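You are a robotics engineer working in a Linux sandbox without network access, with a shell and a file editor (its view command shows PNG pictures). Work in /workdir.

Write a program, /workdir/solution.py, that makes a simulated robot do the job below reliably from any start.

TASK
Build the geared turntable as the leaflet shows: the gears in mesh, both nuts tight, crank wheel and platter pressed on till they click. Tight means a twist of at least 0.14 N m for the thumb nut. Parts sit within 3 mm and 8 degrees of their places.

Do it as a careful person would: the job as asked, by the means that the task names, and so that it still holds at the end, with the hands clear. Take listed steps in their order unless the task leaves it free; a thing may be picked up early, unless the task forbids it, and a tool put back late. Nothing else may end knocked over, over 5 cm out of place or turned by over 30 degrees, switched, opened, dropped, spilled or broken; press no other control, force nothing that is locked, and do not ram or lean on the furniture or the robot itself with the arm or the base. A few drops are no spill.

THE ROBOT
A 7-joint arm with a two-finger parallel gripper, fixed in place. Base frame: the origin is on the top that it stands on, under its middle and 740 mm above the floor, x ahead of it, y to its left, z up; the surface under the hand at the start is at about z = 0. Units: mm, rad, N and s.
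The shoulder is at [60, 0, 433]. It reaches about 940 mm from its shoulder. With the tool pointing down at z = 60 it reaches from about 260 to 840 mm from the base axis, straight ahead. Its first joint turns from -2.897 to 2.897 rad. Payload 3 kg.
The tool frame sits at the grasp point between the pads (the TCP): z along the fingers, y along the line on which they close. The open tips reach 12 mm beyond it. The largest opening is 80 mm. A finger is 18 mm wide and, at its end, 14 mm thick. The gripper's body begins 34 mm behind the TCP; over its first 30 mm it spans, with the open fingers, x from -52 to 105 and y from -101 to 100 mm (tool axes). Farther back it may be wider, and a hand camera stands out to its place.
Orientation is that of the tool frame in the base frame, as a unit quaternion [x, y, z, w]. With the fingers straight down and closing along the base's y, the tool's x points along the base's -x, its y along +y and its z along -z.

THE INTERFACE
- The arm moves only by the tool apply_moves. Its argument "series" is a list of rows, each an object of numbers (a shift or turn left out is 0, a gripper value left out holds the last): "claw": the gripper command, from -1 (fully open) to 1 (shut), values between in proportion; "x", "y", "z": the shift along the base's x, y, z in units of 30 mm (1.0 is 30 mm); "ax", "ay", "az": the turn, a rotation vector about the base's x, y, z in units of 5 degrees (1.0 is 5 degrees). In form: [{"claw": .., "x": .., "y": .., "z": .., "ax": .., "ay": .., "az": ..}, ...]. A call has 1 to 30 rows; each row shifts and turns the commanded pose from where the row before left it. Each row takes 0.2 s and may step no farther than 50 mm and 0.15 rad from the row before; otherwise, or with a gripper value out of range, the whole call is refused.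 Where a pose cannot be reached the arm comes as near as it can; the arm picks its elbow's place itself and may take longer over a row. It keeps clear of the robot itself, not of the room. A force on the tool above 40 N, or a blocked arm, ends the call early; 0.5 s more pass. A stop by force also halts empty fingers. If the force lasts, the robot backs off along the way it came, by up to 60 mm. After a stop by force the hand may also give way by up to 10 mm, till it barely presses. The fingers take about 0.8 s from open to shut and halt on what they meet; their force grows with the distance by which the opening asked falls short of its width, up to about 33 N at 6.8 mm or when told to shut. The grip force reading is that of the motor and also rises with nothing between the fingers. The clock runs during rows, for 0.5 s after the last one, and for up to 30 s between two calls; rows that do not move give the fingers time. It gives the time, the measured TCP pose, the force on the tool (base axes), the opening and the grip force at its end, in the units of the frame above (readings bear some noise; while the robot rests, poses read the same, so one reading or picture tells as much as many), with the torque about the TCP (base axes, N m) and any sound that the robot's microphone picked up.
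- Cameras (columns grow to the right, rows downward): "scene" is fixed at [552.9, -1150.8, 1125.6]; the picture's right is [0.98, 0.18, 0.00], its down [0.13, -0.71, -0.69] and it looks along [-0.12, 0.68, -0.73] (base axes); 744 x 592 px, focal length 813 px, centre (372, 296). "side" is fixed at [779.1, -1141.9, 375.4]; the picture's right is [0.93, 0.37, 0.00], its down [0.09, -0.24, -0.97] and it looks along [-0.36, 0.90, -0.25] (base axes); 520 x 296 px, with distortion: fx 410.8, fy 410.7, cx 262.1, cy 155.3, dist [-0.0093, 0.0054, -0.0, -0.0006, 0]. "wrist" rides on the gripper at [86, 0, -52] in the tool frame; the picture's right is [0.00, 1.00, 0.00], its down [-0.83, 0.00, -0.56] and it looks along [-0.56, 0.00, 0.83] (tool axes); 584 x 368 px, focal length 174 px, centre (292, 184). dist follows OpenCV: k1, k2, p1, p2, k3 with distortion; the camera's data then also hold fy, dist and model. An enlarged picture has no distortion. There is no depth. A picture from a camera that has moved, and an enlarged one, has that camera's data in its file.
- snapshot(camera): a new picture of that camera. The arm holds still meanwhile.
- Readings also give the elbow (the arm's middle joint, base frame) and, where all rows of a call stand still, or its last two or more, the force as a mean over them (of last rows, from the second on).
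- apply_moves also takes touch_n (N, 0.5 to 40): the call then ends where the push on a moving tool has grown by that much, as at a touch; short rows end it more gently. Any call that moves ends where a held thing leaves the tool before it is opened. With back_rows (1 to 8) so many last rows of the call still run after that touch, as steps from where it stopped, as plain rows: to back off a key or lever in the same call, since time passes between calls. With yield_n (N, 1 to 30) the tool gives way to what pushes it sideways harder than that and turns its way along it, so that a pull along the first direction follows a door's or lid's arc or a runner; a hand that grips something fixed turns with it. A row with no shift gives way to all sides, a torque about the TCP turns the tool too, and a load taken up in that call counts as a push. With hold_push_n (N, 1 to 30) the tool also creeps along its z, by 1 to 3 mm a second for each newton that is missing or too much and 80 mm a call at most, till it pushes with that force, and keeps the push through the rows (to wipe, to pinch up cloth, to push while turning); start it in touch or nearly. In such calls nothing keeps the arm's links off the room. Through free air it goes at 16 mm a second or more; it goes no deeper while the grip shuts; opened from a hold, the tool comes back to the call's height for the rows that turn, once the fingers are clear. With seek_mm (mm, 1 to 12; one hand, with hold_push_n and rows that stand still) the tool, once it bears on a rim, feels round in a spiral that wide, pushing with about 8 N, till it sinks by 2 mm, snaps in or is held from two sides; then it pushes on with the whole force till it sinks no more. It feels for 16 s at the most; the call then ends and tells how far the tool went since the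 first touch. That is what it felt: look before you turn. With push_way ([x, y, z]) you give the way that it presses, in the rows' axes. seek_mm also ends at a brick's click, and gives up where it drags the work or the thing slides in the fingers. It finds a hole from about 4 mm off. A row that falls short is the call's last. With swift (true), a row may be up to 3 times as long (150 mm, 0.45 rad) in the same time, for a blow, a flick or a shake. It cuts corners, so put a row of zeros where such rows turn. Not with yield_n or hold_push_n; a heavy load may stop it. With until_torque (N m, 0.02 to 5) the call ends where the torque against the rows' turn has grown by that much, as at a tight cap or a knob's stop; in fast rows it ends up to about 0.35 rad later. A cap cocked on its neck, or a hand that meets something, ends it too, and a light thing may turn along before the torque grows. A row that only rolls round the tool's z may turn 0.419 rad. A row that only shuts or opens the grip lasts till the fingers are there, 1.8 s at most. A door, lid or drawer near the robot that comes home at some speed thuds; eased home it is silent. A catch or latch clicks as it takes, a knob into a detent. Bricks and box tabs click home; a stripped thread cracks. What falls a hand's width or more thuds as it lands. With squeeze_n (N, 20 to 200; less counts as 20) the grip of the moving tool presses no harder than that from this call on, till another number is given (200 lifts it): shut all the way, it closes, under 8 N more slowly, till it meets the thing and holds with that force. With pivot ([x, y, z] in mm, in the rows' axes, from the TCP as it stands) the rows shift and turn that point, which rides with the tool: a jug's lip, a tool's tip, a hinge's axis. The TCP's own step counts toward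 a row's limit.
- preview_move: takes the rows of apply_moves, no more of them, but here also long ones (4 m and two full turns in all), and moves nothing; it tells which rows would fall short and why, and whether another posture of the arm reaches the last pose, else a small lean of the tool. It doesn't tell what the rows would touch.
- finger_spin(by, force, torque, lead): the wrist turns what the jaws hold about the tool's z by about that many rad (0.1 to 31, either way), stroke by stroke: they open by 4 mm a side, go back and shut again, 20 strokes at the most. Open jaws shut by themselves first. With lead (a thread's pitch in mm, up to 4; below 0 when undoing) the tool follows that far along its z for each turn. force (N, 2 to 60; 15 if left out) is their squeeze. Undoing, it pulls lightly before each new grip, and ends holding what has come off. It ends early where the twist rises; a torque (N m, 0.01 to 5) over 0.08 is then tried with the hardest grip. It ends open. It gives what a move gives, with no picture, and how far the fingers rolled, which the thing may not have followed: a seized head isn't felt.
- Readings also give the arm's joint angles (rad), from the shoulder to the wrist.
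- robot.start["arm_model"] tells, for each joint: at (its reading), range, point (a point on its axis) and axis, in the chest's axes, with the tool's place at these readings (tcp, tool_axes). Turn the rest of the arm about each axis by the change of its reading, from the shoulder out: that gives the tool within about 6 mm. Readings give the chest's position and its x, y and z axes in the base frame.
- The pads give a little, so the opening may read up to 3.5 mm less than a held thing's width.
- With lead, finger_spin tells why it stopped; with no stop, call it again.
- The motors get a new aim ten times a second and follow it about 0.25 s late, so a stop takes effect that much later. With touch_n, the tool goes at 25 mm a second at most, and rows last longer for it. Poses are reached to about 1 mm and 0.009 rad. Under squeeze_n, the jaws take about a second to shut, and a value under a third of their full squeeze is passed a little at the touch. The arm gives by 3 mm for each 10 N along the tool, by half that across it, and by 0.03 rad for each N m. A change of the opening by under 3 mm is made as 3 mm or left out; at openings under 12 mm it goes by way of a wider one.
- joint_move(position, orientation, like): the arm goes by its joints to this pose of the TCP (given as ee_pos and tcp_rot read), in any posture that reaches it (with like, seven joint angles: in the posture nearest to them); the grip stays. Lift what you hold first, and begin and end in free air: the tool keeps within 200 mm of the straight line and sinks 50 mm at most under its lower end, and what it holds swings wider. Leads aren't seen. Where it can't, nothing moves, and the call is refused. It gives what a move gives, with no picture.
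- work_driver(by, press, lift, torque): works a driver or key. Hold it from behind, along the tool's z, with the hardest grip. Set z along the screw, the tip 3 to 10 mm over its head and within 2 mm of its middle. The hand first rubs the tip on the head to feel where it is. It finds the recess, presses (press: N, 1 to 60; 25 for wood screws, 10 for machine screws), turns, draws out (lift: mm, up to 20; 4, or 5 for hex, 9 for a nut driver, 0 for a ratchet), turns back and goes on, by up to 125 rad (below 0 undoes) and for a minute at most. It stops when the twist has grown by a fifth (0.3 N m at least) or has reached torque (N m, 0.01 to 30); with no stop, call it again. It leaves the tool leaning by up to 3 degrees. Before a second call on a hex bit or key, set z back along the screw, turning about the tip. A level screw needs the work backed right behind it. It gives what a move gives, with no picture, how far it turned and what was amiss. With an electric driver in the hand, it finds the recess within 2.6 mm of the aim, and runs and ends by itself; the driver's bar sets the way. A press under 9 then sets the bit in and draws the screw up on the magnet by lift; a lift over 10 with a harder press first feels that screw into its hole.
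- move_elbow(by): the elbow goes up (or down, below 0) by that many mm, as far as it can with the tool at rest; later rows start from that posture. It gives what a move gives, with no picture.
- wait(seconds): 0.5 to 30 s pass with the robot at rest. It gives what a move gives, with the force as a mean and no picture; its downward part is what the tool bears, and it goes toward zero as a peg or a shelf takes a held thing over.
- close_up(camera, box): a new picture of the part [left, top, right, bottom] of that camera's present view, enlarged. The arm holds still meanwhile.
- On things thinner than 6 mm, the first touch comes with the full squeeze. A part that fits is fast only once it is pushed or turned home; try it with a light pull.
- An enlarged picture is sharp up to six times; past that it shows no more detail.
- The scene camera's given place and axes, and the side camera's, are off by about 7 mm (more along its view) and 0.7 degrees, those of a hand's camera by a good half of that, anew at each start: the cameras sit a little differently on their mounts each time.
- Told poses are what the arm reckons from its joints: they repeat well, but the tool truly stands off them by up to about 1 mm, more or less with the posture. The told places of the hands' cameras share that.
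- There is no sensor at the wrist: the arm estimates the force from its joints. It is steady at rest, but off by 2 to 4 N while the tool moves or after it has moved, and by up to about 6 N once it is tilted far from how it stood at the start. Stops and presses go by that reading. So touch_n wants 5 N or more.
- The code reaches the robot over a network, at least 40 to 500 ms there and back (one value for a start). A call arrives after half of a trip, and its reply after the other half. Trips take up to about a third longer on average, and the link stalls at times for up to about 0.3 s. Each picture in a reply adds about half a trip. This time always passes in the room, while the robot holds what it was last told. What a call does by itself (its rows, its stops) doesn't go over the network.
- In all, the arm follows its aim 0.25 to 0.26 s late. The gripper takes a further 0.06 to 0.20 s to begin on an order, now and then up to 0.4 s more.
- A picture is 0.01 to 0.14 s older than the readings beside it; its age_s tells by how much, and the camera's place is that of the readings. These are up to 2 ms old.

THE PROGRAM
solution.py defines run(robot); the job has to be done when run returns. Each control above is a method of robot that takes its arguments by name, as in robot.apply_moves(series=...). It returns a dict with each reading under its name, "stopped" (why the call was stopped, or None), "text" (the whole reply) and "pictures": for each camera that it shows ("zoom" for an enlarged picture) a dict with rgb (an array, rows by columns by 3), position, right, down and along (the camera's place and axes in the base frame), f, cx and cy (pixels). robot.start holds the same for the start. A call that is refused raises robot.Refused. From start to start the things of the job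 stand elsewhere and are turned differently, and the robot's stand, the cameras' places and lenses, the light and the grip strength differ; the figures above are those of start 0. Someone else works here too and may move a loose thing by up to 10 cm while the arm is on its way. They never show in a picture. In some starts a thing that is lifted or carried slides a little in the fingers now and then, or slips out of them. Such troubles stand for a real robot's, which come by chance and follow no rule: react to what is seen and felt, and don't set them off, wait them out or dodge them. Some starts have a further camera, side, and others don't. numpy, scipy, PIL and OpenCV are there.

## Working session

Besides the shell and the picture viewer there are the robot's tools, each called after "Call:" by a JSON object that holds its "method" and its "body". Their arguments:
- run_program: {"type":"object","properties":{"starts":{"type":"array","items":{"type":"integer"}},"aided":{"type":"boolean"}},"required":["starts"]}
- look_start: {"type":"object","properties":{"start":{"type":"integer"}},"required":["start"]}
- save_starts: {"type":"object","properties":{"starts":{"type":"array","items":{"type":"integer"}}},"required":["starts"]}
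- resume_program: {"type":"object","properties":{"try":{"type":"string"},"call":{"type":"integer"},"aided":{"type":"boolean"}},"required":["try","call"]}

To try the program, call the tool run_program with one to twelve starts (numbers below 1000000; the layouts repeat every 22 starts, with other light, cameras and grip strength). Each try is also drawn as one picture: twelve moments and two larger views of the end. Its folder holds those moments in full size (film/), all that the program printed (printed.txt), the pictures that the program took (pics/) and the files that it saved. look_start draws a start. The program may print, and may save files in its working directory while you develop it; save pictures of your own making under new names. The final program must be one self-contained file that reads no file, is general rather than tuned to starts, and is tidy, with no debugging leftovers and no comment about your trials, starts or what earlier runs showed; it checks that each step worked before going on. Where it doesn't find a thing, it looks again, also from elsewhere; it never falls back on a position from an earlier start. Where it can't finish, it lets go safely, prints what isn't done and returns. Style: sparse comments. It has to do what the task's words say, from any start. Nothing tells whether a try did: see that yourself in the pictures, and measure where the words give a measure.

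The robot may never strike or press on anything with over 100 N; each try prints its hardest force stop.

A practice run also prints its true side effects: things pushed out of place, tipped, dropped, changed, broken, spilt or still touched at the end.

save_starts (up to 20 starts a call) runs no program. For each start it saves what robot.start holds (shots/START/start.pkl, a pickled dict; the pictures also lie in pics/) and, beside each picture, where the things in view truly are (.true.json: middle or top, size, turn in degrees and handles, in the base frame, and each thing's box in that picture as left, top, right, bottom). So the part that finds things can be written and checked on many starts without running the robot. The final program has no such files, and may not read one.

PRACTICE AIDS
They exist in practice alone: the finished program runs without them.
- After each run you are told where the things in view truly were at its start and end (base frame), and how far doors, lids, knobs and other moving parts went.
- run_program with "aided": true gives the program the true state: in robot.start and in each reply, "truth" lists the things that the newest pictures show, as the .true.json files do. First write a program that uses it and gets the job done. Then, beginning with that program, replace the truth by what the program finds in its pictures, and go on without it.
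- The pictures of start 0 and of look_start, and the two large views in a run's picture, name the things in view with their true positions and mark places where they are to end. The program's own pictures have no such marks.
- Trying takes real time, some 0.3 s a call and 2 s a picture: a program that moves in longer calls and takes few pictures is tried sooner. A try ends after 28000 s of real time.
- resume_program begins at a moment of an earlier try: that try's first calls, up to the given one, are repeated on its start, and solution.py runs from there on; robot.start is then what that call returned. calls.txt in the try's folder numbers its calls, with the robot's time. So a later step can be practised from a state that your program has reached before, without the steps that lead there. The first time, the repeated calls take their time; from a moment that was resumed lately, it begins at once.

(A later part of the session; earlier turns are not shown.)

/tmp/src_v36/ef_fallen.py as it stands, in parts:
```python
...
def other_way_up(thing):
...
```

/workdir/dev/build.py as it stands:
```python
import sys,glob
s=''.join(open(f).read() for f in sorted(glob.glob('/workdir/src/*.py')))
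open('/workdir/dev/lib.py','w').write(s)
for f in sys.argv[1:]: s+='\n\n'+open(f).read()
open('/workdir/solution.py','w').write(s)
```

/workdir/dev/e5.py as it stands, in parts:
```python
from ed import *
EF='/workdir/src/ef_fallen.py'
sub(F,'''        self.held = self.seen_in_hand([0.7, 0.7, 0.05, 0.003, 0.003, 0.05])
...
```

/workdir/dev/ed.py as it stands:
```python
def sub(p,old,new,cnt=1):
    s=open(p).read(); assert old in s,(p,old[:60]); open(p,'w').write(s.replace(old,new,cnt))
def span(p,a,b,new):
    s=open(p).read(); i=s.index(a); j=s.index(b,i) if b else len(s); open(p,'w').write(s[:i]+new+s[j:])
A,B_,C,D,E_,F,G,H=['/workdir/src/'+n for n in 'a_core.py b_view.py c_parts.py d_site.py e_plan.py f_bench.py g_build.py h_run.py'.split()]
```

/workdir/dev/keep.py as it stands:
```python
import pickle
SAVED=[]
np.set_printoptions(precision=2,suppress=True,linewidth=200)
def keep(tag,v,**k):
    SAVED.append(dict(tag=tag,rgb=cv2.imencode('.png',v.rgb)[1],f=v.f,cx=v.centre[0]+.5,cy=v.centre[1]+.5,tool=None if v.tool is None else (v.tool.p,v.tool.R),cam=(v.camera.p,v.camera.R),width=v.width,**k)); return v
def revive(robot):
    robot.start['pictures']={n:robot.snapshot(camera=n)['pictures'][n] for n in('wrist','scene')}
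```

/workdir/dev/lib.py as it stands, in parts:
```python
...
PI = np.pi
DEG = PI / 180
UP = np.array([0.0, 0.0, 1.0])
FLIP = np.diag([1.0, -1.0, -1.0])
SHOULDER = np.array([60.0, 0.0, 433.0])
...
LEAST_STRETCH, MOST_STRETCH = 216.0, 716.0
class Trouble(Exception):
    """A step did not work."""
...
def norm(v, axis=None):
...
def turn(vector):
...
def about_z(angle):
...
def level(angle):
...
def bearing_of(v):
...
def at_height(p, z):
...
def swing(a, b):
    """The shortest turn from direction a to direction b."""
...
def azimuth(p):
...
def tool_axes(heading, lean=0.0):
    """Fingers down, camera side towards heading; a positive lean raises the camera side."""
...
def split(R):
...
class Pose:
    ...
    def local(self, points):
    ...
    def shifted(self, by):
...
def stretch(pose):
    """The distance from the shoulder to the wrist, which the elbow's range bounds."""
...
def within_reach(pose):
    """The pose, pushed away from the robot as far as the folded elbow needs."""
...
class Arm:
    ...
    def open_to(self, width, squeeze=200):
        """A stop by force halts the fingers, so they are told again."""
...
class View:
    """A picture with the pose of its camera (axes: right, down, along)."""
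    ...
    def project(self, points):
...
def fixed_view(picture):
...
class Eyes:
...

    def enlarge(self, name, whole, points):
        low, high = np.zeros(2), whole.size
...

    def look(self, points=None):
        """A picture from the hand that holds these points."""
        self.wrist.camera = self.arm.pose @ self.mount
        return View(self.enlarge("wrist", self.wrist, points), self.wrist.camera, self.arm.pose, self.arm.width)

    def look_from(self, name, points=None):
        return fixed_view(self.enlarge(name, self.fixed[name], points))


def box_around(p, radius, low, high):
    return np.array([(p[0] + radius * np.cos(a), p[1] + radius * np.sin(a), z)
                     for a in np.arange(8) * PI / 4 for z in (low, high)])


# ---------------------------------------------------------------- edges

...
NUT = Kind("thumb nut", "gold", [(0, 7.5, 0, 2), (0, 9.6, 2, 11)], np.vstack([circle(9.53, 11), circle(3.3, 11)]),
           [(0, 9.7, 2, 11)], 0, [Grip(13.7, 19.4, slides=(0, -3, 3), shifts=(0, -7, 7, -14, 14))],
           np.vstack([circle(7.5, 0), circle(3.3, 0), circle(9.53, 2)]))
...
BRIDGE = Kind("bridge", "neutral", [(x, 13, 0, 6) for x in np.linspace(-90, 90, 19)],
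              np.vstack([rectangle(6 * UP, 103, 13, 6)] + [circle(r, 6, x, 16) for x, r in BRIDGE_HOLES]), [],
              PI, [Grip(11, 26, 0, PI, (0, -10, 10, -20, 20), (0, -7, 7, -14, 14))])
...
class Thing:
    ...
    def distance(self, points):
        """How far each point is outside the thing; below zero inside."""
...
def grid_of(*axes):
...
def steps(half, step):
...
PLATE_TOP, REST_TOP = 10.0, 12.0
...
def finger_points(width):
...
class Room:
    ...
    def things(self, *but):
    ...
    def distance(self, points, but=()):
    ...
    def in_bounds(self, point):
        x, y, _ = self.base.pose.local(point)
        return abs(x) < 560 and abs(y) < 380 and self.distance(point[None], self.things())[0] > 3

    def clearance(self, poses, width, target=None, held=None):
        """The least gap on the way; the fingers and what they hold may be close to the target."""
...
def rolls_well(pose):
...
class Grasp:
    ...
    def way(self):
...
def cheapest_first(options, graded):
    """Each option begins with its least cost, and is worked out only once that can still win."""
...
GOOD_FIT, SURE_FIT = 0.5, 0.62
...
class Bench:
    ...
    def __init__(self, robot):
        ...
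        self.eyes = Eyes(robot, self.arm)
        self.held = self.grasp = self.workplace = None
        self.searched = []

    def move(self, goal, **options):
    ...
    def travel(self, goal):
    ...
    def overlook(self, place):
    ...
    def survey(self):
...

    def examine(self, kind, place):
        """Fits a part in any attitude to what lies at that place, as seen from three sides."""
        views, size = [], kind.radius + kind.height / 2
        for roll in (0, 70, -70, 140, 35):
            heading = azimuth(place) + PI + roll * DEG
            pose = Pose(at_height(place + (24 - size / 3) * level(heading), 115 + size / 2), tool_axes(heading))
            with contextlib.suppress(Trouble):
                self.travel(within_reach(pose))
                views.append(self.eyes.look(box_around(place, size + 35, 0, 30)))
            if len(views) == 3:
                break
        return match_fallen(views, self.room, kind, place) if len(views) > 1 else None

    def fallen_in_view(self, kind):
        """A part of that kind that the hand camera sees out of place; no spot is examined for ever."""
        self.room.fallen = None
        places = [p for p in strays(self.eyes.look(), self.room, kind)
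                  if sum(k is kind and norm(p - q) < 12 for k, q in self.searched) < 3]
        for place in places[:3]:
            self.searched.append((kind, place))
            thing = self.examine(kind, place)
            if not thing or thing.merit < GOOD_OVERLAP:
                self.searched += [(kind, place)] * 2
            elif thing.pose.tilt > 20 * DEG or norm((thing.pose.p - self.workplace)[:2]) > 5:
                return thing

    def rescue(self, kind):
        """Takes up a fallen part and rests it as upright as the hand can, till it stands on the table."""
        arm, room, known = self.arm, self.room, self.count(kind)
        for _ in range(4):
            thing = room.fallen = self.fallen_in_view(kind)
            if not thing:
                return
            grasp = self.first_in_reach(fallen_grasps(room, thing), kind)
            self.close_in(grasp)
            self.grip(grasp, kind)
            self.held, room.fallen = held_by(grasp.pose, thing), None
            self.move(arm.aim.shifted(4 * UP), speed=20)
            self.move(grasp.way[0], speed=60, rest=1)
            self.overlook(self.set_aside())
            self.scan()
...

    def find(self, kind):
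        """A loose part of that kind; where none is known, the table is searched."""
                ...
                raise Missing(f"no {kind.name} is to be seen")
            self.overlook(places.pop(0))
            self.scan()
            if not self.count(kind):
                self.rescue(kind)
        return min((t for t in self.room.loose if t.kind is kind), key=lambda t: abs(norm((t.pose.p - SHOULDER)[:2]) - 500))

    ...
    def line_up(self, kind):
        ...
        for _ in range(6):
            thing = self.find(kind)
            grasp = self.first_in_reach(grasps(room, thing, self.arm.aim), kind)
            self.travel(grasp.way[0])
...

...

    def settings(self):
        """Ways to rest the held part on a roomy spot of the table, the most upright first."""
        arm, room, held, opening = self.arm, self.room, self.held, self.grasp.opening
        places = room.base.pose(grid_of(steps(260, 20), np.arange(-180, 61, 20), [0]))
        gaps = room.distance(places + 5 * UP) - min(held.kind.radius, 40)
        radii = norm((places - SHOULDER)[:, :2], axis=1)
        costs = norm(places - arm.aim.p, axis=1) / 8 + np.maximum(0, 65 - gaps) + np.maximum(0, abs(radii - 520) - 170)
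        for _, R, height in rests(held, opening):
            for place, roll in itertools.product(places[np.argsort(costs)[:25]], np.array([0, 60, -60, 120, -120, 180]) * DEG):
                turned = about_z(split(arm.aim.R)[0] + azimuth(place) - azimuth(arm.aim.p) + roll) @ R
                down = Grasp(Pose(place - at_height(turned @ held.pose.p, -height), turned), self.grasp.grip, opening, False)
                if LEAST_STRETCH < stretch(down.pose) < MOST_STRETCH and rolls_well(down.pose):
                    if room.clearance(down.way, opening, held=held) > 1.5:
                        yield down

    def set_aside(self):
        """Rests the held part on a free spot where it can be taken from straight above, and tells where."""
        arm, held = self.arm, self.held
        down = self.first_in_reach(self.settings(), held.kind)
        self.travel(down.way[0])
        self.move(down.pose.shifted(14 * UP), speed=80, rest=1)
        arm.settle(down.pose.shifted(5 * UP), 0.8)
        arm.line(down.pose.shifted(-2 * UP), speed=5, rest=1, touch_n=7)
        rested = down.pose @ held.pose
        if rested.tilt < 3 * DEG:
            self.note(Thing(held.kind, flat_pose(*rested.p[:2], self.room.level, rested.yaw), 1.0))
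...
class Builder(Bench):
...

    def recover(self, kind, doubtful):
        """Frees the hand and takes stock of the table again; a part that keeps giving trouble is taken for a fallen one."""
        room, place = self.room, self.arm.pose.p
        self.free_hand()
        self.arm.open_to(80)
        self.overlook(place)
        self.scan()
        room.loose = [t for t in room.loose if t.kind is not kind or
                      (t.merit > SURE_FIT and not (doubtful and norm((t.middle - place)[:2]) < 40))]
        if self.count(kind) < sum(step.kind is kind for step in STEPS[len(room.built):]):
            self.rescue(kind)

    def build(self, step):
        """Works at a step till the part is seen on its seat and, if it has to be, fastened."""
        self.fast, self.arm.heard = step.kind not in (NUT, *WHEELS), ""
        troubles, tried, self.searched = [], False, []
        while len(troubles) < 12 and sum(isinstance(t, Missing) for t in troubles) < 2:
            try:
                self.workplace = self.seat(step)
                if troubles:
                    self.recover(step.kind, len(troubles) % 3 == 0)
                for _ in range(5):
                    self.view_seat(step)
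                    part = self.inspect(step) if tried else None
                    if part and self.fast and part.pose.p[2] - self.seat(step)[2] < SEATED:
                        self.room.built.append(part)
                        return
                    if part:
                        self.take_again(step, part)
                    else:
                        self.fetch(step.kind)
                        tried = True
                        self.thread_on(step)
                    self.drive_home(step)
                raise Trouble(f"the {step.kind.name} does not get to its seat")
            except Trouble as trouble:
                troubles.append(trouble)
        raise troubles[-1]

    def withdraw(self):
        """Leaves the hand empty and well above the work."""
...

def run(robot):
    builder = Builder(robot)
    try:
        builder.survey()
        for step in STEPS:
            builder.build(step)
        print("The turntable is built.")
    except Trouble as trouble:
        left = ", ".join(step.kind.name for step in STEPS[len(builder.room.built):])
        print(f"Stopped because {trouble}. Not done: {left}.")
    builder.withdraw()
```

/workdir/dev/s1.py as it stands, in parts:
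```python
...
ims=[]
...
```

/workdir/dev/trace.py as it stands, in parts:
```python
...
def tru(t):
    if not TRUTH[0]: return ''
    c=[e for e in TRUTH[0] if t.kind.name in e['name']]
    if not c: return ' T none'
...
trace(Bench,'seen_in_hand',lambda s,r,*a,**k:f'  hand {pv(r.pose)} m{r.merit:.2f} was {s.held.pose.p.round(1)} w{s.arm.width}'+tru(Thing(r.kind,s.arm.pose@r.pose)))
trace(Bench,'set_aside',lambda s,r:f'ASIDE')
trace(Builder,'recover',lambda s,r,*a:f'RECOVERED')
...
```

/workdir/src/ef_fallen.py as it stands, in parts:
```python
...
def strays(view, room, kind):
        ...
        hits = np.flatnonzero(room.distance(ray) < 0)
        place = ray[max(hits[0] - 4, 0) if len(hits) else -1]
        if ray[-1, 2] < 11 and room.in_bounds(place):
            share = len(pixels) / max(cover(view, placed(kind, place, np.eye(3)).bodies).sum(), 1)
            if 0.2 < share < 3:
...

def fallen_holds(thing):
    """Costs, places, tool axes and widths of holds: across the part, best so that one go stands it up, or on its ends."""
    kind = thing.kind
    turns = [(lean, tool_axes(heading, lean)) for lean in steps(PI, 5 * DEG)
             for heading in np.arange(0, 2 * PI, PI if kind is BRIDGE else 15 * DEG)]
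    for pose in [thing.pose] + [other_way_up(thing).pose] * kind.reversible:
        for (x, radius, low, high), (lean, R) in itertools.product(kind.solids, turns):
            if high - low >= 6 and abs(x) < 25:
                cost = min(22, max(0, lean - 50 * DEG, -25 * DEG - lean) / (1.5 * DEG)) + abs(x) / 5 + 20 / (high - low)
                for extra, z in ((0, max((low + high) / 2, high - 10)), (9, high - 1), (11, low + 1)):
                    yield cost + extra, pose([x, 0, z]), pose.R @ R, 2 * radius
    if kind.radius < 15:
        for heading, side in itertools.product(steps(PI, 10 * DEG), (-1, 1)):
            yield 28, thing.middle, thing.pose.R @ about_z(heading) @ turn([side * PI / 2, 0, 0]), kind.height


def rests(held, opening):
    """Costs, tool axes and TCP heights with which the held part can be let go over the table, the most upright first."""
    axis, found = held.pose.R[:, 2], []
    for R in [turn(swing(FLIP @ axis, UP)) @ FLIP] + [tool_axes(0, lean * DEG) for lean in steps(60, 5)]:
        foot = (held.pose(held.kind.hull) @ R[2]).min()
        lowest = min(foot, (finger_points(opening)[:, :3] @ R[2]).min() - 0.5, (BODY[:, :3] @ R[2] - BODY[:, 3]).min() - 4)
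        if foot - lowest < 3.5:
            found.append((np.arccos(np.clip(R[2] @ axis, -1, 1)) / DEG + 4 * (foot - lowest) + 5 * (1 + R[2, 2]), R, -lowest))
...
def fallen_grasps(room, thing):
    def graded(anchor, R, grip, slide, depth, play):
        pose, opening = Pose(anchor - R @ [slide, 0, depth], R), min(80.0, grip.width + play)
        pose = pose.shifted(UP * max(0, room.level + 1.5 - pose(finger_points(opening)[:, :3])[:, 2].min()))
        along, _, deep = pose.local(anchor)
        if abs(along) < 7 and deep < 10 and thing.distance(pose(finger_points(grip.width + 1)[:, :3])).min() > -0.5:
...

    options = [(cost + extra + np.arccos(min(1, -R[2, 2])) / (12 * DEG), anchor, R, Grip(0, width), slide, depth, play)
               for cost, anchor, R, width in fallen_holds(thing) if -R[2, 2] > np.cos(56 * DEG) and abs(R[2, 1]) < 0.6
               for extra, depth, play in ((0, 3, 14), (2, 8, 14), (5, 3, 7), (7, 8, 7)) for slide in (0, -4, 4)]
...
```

```bash
cd /workdir/dev; python3 lg.py 036_start20 '.' 545-640 | cut -c1-170 | head -32; python3 s1.py /tmp/a.png 3 0.8 036_start20:182,183,184,176,199,200
```

```text
[566 c548 v180] LINEUP pillar [543.2 149.7 -1.2] t[0. 0.] y0.0 m0.89 lean0 plainTrue Terr[ 0.2 -0.3 -1.7] y-149 t0
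[575 c555 v182] hand [-0. 0.1 30.4] t[ 0.2 -0.4] y150.6 m0.88 was [ 0.2 0. 30.4] w13.3 Terr[ 0.3 -0.4 -1.4] y-148 t0
[577 c557 v183] hand [-0.3 0.1 30.5] t[ 0.2 -0.3] y150.6 m0.90 was [-0. 0.1 30.4] w13.3 Terr[ 1. -0.5 -0.9] y-148 t0
[580 c560 v184] hand [ 0.2 0.2 30.4] t[ 0. -0.6] y150.6 m0.85 was [-0. 0.1 30.4] w13.3 Terr[-0.1 -0.4 -1.1] y-118 t0
[580 c561 v185] base0 [ 0.39 -0.17] 0.01 m0.41
[585 c563 v185] lower 58: -0.5 F0
[590 c564 v185] line/lower row 21: touch p[357.3 227.8 50.6] F[-0. 1. 1.] w12.2
[590 c564 v185] lower 10: 11.2 F-1
[595 c568 v185] press 10.0: 11.1 F23/22
[598 c569 v185] TROUBLE the pillar sticks on its post @drive_home<build
[598 c570 v185] grasp [269. 287. 29.] z[-0. -0.01 -1. ] open27
[613 c580 v185] ASIDE
[617 c593 v195] TRUE [([690.0, 115.0, 18.0], 0), ([269.0, 287.0, 18.0], 0)] count2 [0.72, 1.0]
[617 c593 v195] RECOVERED
[622 c596 v196] base6 [ 0.37 -0.04] -0.09 m0.67
[622 c597 v197] INSPECT pillar None
[627 c604 v199] LINEUP pillar [690.4 115.2 -1.1] t[0. 0.] y0.0 m0.89 lean0 plainTrue Terr[ 0.4 0.2 -1.6] y-100 t0
[637 c612 v201] hand [ 0.5 0.2 29.5] t[-0.1 -0.5] y150.5 m0.85 was [ 0.5 0. 29.5] w13.1 Terr[ 0.3 -0.6 -1.4] y-95 t1
[640 c614 v202] hand [ 0.4 0.2 29.6] t[-0.4 -0.6] y150.5 m0.91 was [ 0.5 0.2 29.5] w13.1 Terr[ 0.5 -0. -0.9] y-95 t0
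[644 c617 v203] hand [ 0.9 0.3 29.4] t[-0.4 -0.7] y150.5 m0.85 was [ 0.5 0.2 29.5] w13.1 Terr[ 0. -0.1 -1.5] y-66 t1
[644 c618 v204] base0 [-0.22 0.02] 0.04 m0.38
[650 c621 v204] lower 58: -0.2 F1
[656 c622 v204] lower 10: 0.4 F2
[656 c622 v204] press 10.0: 0.4 F2/12
[664 c629 v205] base6 [ 0.01 -0.03] 0.04 m0.67
[664 c630 v206] INSPECT pillar [ 0.17 -0.49 -1.36] y0.7 m0.75 Terr[ 1.4 0.3 -1.8] y-67 t0
[667 c633 v207] base6 [ 0.18 -0.17] -0.02 m0.82
[671 c640 v209] LINEUP pillar [269.2 287.6 -1.1] t[0. 0.] y46.7 m0.84 lean0 plainTrue Terr[ 0.2 0.6 -1.6] y-95 t0
```

View /tmp/a.png

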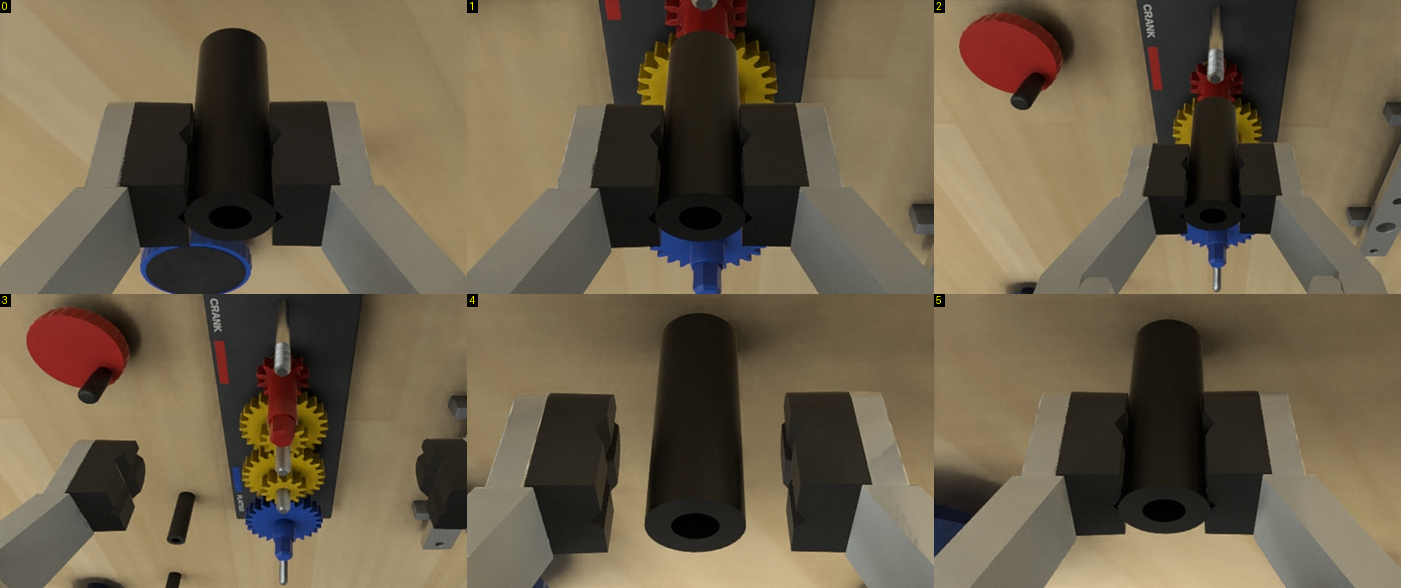

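```bash
cd /workdir/dev; cat > e6.py <<'E'
from ed import *
EF='/workdir/src/ef_fallen.py'
sub(E_,'''        return abs(x) < 560 and abs(y) < 380 and self.distance(point[None], self.things())[0] > 3
''','''        return abs(x) < 560 and abs(y) < 320 and norm(point[:2]) > 190 and self.distance(point[None], self.things())[0] > 3

    def floor(self, points):
        """The height of the table or the plate under each point."""
        x, y, _ = self.base.pose.local(points).T
        return self.level + PLATE_TOP * ((abs(x) < 113) & (abs(y) < 41))
''')
sub(EF,'''        place = ray[max(hits[0] - 4, 0) if len(hits) else -1]
        if ray[-1, 2] < 11 and room.in_bounds(place):
''','''        ray = ray[:hits[0] + 1] if len(hits) else ray
        place = ray[-5:][0] if len(hits) else ray[-1]
        if ray[0, 2] < 91 and room.in_bounds(ray[-1]):
''')
span(EF,'def fallen_holds(','def rests(','''def fallen_holds(thing):
    """Costs, places, tool axes and widths of holds: across the part, best so that one go stands it up, or on its ends."""
    kind = thing.kind
    turns = [(lean, tool_axes(heading, lean)) for lean in steps(PI, 5 * DEG) for heading in np.arange(24) * PI / 12]
    for pose in [thing.pose] + [other_way_up(thing).pose] * kind.reversible:
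        for (x, radius, low, high), (lean, R) in itertools.product(kind.solids, turns):
            if high - low >= 6:
                cost = min(22, max(0, lean - 50 * DEG, -25 * DEG - lean) / (1.5 * DEG)) + abs(x) / 5 + 20 / (high - low)
                for extra, z in ((0, max((low + high) / 2, high - 10)), (9, high - 1), (11, low + 1)):
                    yield cost + extra, pose([x, 0, z]), pose.R @ R, 2 * radius
    if kind.radius < 15:
        for heading, side in itertools.product(steps(PI, 10 * DEG), (-1, 1)):
            yield 28, thing.middle, thing.pose.R @ about_z(heading) @ turn([side * PI / 2, 0, 0]), kind.height


def bridge_holds(thing):
    """The same for the bridge, which is held by its edges or by its faces."""
    for x, side, heading, lean in itertools.product(steps(75, 15), range(4), (0, PI), steps(45, 9) * DEG):
        R = thing.pose.R @ turn([side * PI / 2, 0, 0]) @ tool_axes(heading, lean)
        yield abs(x) / 4, thing.pose([x, 0, 3]) + 2 * UP, R, 6 if side % 2 else 26


''')
sub(EF,'''    for R in [turn(swing(FLIP @ axis, UP)) @ FLIP] + [tool_axes(0, lean * DEG) for lean in steps(60, 5)]:
''','''    leans = [tool_axes(0, lean * DEG) for lean in steps(60, 5)] + [FLIP @ turn([side * 22 * DEG, 0, 0]) for side in (-1, 1)]
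    for R in [turn(swing(FLIP @ axis, UP)) @ FLIP] + leans:
''')
sub(EF,'''        pose = pose.shifted(UP * max(0, room.level + 1.5 - pose(finger_points(opening)[:, :3])[:, 2].min()))
''','''        fingers = pose(finger_points(opening)[:, :3])
        pose = pose.shifted(UP * max(0, (room.floor(fingers) + 1.5 - fingers[:, 2]).max()))
''')
sub(EF,'''               for cost, anchor, R, width in fallen_holds(thing) if''','''               for cost, anchor, R, width in holds if''')
sub(EF,'''    options = [(cost + extra + np.arccos''','''    holds = bridge_holds(thing) if thing.kind is BRIDGE else fallen_holds(thing)
    options = [(cost + extra + np.arccos''')

span(F,'    def examine(','    def find(','''    def examine(self, kind, place):
        """Fits a part in any attitude to what lies at that place, as seen from three sides."""
        views, size = [], kind.radius + kind.height / 2
        for roll in (0, 70, -70, 140, 35):
            heading = azimuth(place) + PI + roll * DEG
            pose = Pose(at_height(place + (24 - size / 3) * level(heading), 110 + (size + place[2]) / 2), tool_axes(heading))
            with contextlib.suppress(Trouble):
                self.travel(within_reach(pose))
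                views.append(self.eyes.look(box_around(place, size + 35, place[2] - 15, place[2] + 20)))
            if len(views) == 3:
                break
        return match_fallen(views, self.room, kind, place) if len(views) > 1 else None

    def fallen_in_view(self, kind, around):
        """A part of that kind that the hand camera sees out of place; no spot is examined for ever."""
        self.room.fallen = None
        found = [entry for points in (box_around(around, 150, 0, 40), None) for entry in strays(self.eyes.look(points), self.room, kind)]
        places = [place for _, place in sorted(found, key=lambda entry: entry[0] + norm((entry[1] - around)[:2]) / 150)]
        fresh = (place for place in places if sum(norm((place - other)[:2]) < 12 for other in self.searched) < 3)
        for place in itertools.islice(fresh, 4):
            self.searched.append(place)
            thing = self.examine(kind, place)
            if thing and (thing.pose.tilt > 20 * DEG or norm((thing.pose.p - self.workplace)[:2]) > 5):
                return thing
            self.searched += [place] * 2

    def rescue(self, kind, around):
        """Takes up a fallen part and rests it as upright as the hand can, till it stands on the table."""
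        arm, room, known = self.arm, self.room, self.count(kind)
        for _ in range(6):
            thing = self.fallen_in_view(kind, around)
            if not thing:
                return
            room.fallen = thing
            grasp = self.first_in_reach(fallen_grasps(room, thing), kind)
            self.close_in(grasp)
            self.grip(grasp, kind)
            self.held, room.fallen = held_by(grasp.pose, thing), None
            self.move(arm.aim.shifted(4 * UP), speed=20)
            self.move(grasp.way[0], speed=60, rest=1)
            around = self.set_aside()
            self.overlook(around)
            self.scan()
            if self.count(kind) > known:
                return

''')
sub(F,'''            self.overlook(places.pop(0))
            self.scan()
            if not self.count(kind):
                self.rescue(kind)
''','''            place = places.pop(0)
            self.overlook(place)
            self.scan()
            if not self.count(kind):
                self.rescue(kind, place)
''')
sub(F,'''            thing = self.find(kind)
''','''            thing = self.target = self.find(kind)
''')
sub(F,"self.held = self.grasp = self.workplace = None","self.held = self.grasp = self.target = self.workplace = None")
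span(F,'    def settings(','    def set_aside(','''    def settings(self):
        """Ways to rest the held part on a roomy spot: upright, or else where the next go can lean far enough."""
        arm, room, held, opening = self.arm, self.room, self.held, self.grasp.opening

        def clear(way, **options):
            return LEAST_STRETCH < stretch(way[-1]) < MOST_STRETCH and rolls_well(way[-1]) and room.clearance(way, opening, **options) > 1.5

        def graded(place, R, height):
            down = Grasp(Pose(place - at_height(R @ held.pose.p, -height), R), self.grasp.grip, opening, False)
            if clear([down.pose], held=held) and clear(down.way, held=held):
                rested = down.pose @ held.pose
                fall = bearing_of(rested.R[:, 2])
                again = Pose(place + held.kind.height / 2 * level(fall) + 13 * UP, tool_axes(fall, -22 * DEG))
                return 60 * (rested.tilt > 12 * DEG and not clear([again])), down

        places = room.base.pose(grid_of(steps(300, 20), np.arange(-200, 61, 20), [0]))
        gaps = room.distance(places + 5 * UP) - min(held.kind.radius, 40)
        radii = norm((places - SHOULDER)[:, :2], axis=1)
        costs = norm(places - arm.aim.p, axis=1) / 10 + np.maximum(0, 65 - gaps) + np.maximum(0, abs(radii - 520) - 130)
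        heading = split(arm.aim.R)[0] - azimuth(arm.aim.p)
        options = [(4 * unsteady + costs[k] + abs(roll), places[k], about_z(heading + azimuth(places[k]) + roll) @ R, height)
                   for unsteady, R, height in rests(held, opening) for k in np.argsort(costs)[:60] for roll in np.arange(-3, 5) * PI / 4]
        return cheapest_first(options, graded)

''')
span(G,'    def recover(','    def withdraw(','''    def recover(self, kind, doubtful):
        """Frees the hand and takes stock of the table again; a part that keeps giving trouble is taken for a fallen one."""
        room, place = self.room, self.arm.pose.p
        self.free_hand()
        self.arm.open_to(80)
        if doubtful and self.target in room.loose:
            place = self.target.middle
        self.overlook(place)
        self.scan()
        room.loose = [t for t in room.loose if t.kind is not kind or
                      (t.merit > SURE_FIT and not (doubtful and norm((t.middle - place)[:2]) < 15))]
        if self.count(kind) < sum(step.kind is kind for step in STEPS[len(room.built):]):
            self.rescue(kind, place)

    def build(self, step):
        """Works at a step till the part is seen on its seat; tells whether it is also fast, where it has to be."""
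        self.fast, self.arm.heard = step.kind not in (NUT, *WHEELS), ""
        self.searched, self.target = [], None
        troubles, recovered, seated, tried = [], 0, 0, False
        for _ in range(20):
            try:
                self.workplace = self.seat(step)
                if len(troubles) > recovered:
                    recovered = len(troubles)
                    self.recover(step.kind, recovered % 2 == 0)
                self.view_seat(step)
                part = self.inspect(step) if tried else None
                if part and part.pose.p[2] - self.seat(step)[2] < SEATED:
                    seated += 1
                    if self.fast or seated > 7:
                        self.room.built.append(part)
                        return self.fast
                if part:
                    self.take_again(step, part)
                else:
                    self.fetch(step.kind)
                    tried = True
                    self.thread_on(step)
                self.drive_home(step)
            except Trouble as trouble:
                troubles.append(trouble)
                if len(troubles) > 11 or sum(isinstance(t, Missing) for t in troubles) > 1:
                    raise
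        raise Trouble(f"the {step.kind.name} does not get to its seat")

''')
open(H,'w').write('''

def run(robot):
    builder, undone = Builder(robot), []
    try:
        builder.survey()
        for step in STEPS:
            if not builder.build(step):
                undone.append(f"{step.kind.name} (on its seat, but not felt to be fast)")
    except Trouble as trouble:
        print(f"Stopped because {trouble}.")
    builder.withdraw()
    undone += [step.kind.name for step in STEPS[len(builder.room.built):]]
    print(f"Not done: {', '.join(undone)}." if undone else "The turntable is built.")
''')
sub(B_,'''
    def look_from(self, name, points=None):
        return fixed_view(self.enlarge(name, self.fixed[name], points))
''','')
span(B_,'    def enlarge(','def box_around(','''    def look(self, points=None):
        """A picture from the hand, enlarged so that it just holds these points."""
        whole = self.wrist
        whole.camera, low, high = self.arm.pose @ self.mount, np.zeros(2), whole.size
        if points is not None:
            uv = whole.project(points) + 0.5
            low, high = np.clip(uv.min(0), 0, whole.size), np.clip(uv.max(0), 0, whole.size)
            half = np.maximum(high - low, whole.size / 6) / 2
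            middle = np.clip((low + high) / 2, half, whole.size - half)
            low, high = middle - half, middle + half
        reply = self.robot.close_up(camera="wrist", box=[int(round(v)) for v in (*low, *high)])
        return View(reply["pictures"]["zoom"], whole.camera, self.arm.pose, self.arm.width)


''')
E
python3 e6.py; cd ..; python3 dev/build.py; cd dev; export OMP_NUM_THREADS=1; (python3 t25.py 1 22 >/tmp/o1 & python3 t25.py 2 22 >/tmp/o2; wait); cat /tmp/o1 /tmp/o2 | cut -c1-220
```

```text
7 short spacer [w14/28 lean-25>45 tilt20 deep9 drop1.1] UP 2s
13 pillar [w14/28 lean-30>55 tilt5 deep11 drop0.0] UP 0s
7 short spacer [w14/28 lean-30>45 tilt15 deep9 drop1.9] UP 0s
5 thumb nut [w19/33 lean0>50 tilt40 deep8 drop-0.0] UP 9s
8 short spacer [w16/30 lean-0>0 tilt90 deep7 drop-0.0] [w14/28 lean-30>45 tilt15 deep9 drop1.9] UP 8s
11 thumb nut [w19/33 lean-20>45 tilt25 deep8 drop3.5] UP 4s
10 drive gear [w14/28 lean-27>50 tilt0 deep5 drop0.0] UP 0s
13 drive gear [w14/28 lean-26>50 tilt0 deep5 drop0.0] UP 0s
9 long spacer [w14/28 lean-25>50 tilt15 deep8 drop0.0] UP 1s
8 thumb nut [w19/33 lean5>50 tilt45 deep5 drop2.5] UP 9s
13 short spacer [w14/28 lean-20>50 tilt20 deep10 drop-0.0] UP 1s
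12 long spacer [w14/28 lean-30>45 tilt15 deep8 drop0.0] UP 1s
5 long spacer [w14/28 lean-25>50 tilt15 deep8 drop0.0] UP 1s
2 thumb nut [w19/33 lean-25>50 tilt15 deep8 drop0.9] UP 1s
4 thumb nut [w19/33 lean-20>50 tilt20 deep8 drop0.2] UP 5s
13 long spacer [w14/28 lean-20>50 tilt20 deep8 drop-0.0] UP 2s
9 short spacer [w14/28 lean-30>45 tilt15 deep9 drop1.9] UP 1s
10 thumb nut [w19/33 lean-25>50 tilt15 deep8 drop0.9] UP 1s
1 pillar [w14/28 lean-30>55 tilt5 deep11 drop0.0] UP 0s
5 long spacer [w14/21 lean-30>50 tilt10 deep9 drop-0.0] UP 2s
8 thumb nut NOGRASP gap2 r468 loc[62. 55. 10.] 1s
11 long spacer [w14/28 lean-30>50 tilt10 deep8 drop-0.0] UP 0s
12 long spacer [w14/28 lean-30>45 tilt15 deep9 drop0.0] UP 1s
4 pillar [w14/28 lean-20>10 tilt60 deep2 drop1.0] [w14/28 lean-30>55 tilt5 deep11 drop0.0] UP 10s
7 drive gear [w14/28 lean-27>50 tilt0 deep5 drop-0.0] UP 1s
8 pillar [w14/28 lean-30>55 tilt5 deep11 drop0.0] UP 1s
10 long spacer [w14/28 lean-15>50 tilt25 deep8 drop0.0] UP 4s
11 short spacer [w16/30 lean-0>0 tilt90 deep7 drop-0.0] [w14/28 lean-30>45 tilt15 deep9 drop1.9] UP 4s
4 pillar [w14/28 lean-35>55 tilt0 deep11 drop0.0] UP 2s
1 thumb nut [w19/26 lean-30>50 tilt10 deep10 drop0.0] UP 5s
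9 thumb nut [w19/33 lean-25>45 tilt20 deep8 drop-0.0] UP 1s
2 thumb nut [w19/33 lean-15>50 tilt25 deep6 drop3.3] UP 3s
1 drive gear [w11/25 lean-26>50 tilt0 deep15 drop0.0] UP 1s
8 pillar [w35/49 lean-20>0 tilt90 deep7 drop-0.0] [w14/28 lean-30>55 tilt5 deep11 drop-0.0] UP 3s
5 thumb nut [w19/33 lean-15>50 tilt25 deep7 drop-0.0] UP 6s
1 drive gear [w11/25 lean-26>50 tilt0 deep20 drop0.0] UP 1s
8 short spacer [w14/28 lean-30>45 tilt15 deep9 drop1.9] UP 1s
11 thumb nut [w11/25 lean-10>0 tilt90 deep9 drop0.0] [w19/33 lean-20>50 tilt20 deep8 drop0.2] UP 5s
4 pillar [w14/28 lean-20>60 tilt10 deep13 drop-0.0] UP 6s
3 short spacer [w14/28 lean-20>50 tilt20 deep10 drop-0.0] UP 2s
3 drive gear [w14/28 lean-26>50 tilt0 deep5 drop0.0] UP 0s
1 drive gear [w14/28 lean-27>50 tilt0 deep5 drop-0.0] UP 0s
2 long spacer [w14/28 lean-25>50 tilt15 deep8 drop-0.0] UP 1s
11 thumb nut [w11/25 lean10>0 tilt90 deep6 drop-0.0] [w19/33 lean-30>45 tilt15 deep9 drop0.6] UP 5s
```

```bash
cd /workdir; cat > dev/main5.py <<'E'
ARMED=[None];CUR=[None];RNG=[None]
class Done(BaseException): pass
class Inj(Proxy):
    def apply_moves(s,**k):
        rows=k['series']; f=Proxy.__getattr__(s,'apply_moves'); b=B[0]
        if b.arm.reply['time']>CAP: raise Done()
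        if ARMED[0] and b.held and len(rows)>4 and 'touch_n' not in k:
            side=sum(abs(r.get('x',0))+abs(r.get('y',0)) for r in rows); up=sum(r.get('z',0) for r in rows)
            n=None
            if ARMED[0]=='lift' and up>2: n=int(RNG[0].integers(3,6))
            if ARMED[0]=='carry' and side>1.5 and b.grasp.plain and up<2: n=int(RNG[0].integers(0,max(1,len(rows)-4)))
            if n is not None:
                how=ARMED[0]; ARMED[0]=None
                rows=[dict(r) for r in rows[:n+3]]; rows[n]['claw']=-0.3 if b.arm.width<35 else -1
                arm=b.arm; arm.read(f(series=rows)); arm.aim=arm.pose; LOG('DROPPED '+b.held.kind.name+f' {how} at {arm.pose.p.round()} base{b.room.base.pose.local(arm.pose.p)[:2].round()}'); b.held=None
                raise Trouble('injected')
        return f(**k)
def truths(kind): return str([(e['centre'],e['tilt']) for e in TRUTH[0] or [] if kind.name in e['name'] and not(kind is BRIDGE and 'pillar' in e['name']) or e['tilt']>10 and 'leaf' not in e['name']])
_scan=Bench.scan
def scan(s,*a):
    _scan(s,*a)
    if sys._getframe(1).f_code.co_name in('recover','rescue'): LOG(f'  TRUE {truths(CUR[0].kind)} count{s.count(CUR[0].kind)} '+str([round(float(t.merit),2) for t in s.room.loose if t.kind is CUR[0].kind]))
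Bench.scan=scan
def quick_nut(s,step):
    s.lower(step.z,speed=5); LOG(f'  NUT left {s.above(step.z):.1f}'); s.fast=s.above(step.z)>3
def run(robot):
    global SEATED
    b=B[0]=Builder(Inj(robot)); rng=RNG[0]=np.random.default_rng(int(robot.start['pictures']['scene']['rgb'].sum())+SEED)
    Builder.screw_down=quick_nut
    todo=rng.choice(15,NDROP,replace=False,p=np.array(WEIGHTS)/sum(WEIGHTS)); ok=[]
    try:
        b.survey()
        for k,step in enumerate(STEPS):
            CUR[0]=step; SEATED=7 if step.kind is NUT else 2; t0=b.arm.reply['time']
            ARMED[0]=(('lift' if rng.random()<0.25 else 'carry') if k in todo else None)
            b.build(step)
            if k in todo: ok.append(f"{step.kind.name.split()[0][:4]}:{b.arm.reply['time']-t0:.0f}")
        b.withdraw()
    except (Exception,Done) as e: print('FAILED',CUR[0] and CUR[0].kind.name,traceback.format_exc()[-250:])
    print(len(b.room.built),'built; troubles',sum('TROUBLE' in l and 'inject' not in l for l in LOGS),'t',b.arm.reply['time'],*ok)
    dump(b)
SEED=0;NDROP=6;CAP=3200;WEIGHTS=[1,1,1.5,1,1.5,1,1,1,1.5,1.5,3,2,2,2,2]
E
python3 - <<'E'
import sys; sys.path.insert(0,'/workdir/dev')
from ed import *
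sub('/workdir/dev/trace.py',"if t.kind.name in e['name']]","if t.kind.name in e['name'] and not(t.kind is BRIDGE and 'pillar' in e['name'])]")
sub('/workdir/dev/trace.py',"lambda s,r:f'ASIDE')","lambda s,r:f'ASIDE {r.round()}')")
E
python3 dev/build.py dev/keep.py dev/trace.py dev/main5.py; python3 -c "import ast;ast.parse(open('solution.py').read())"
```

```text
(no output)
```

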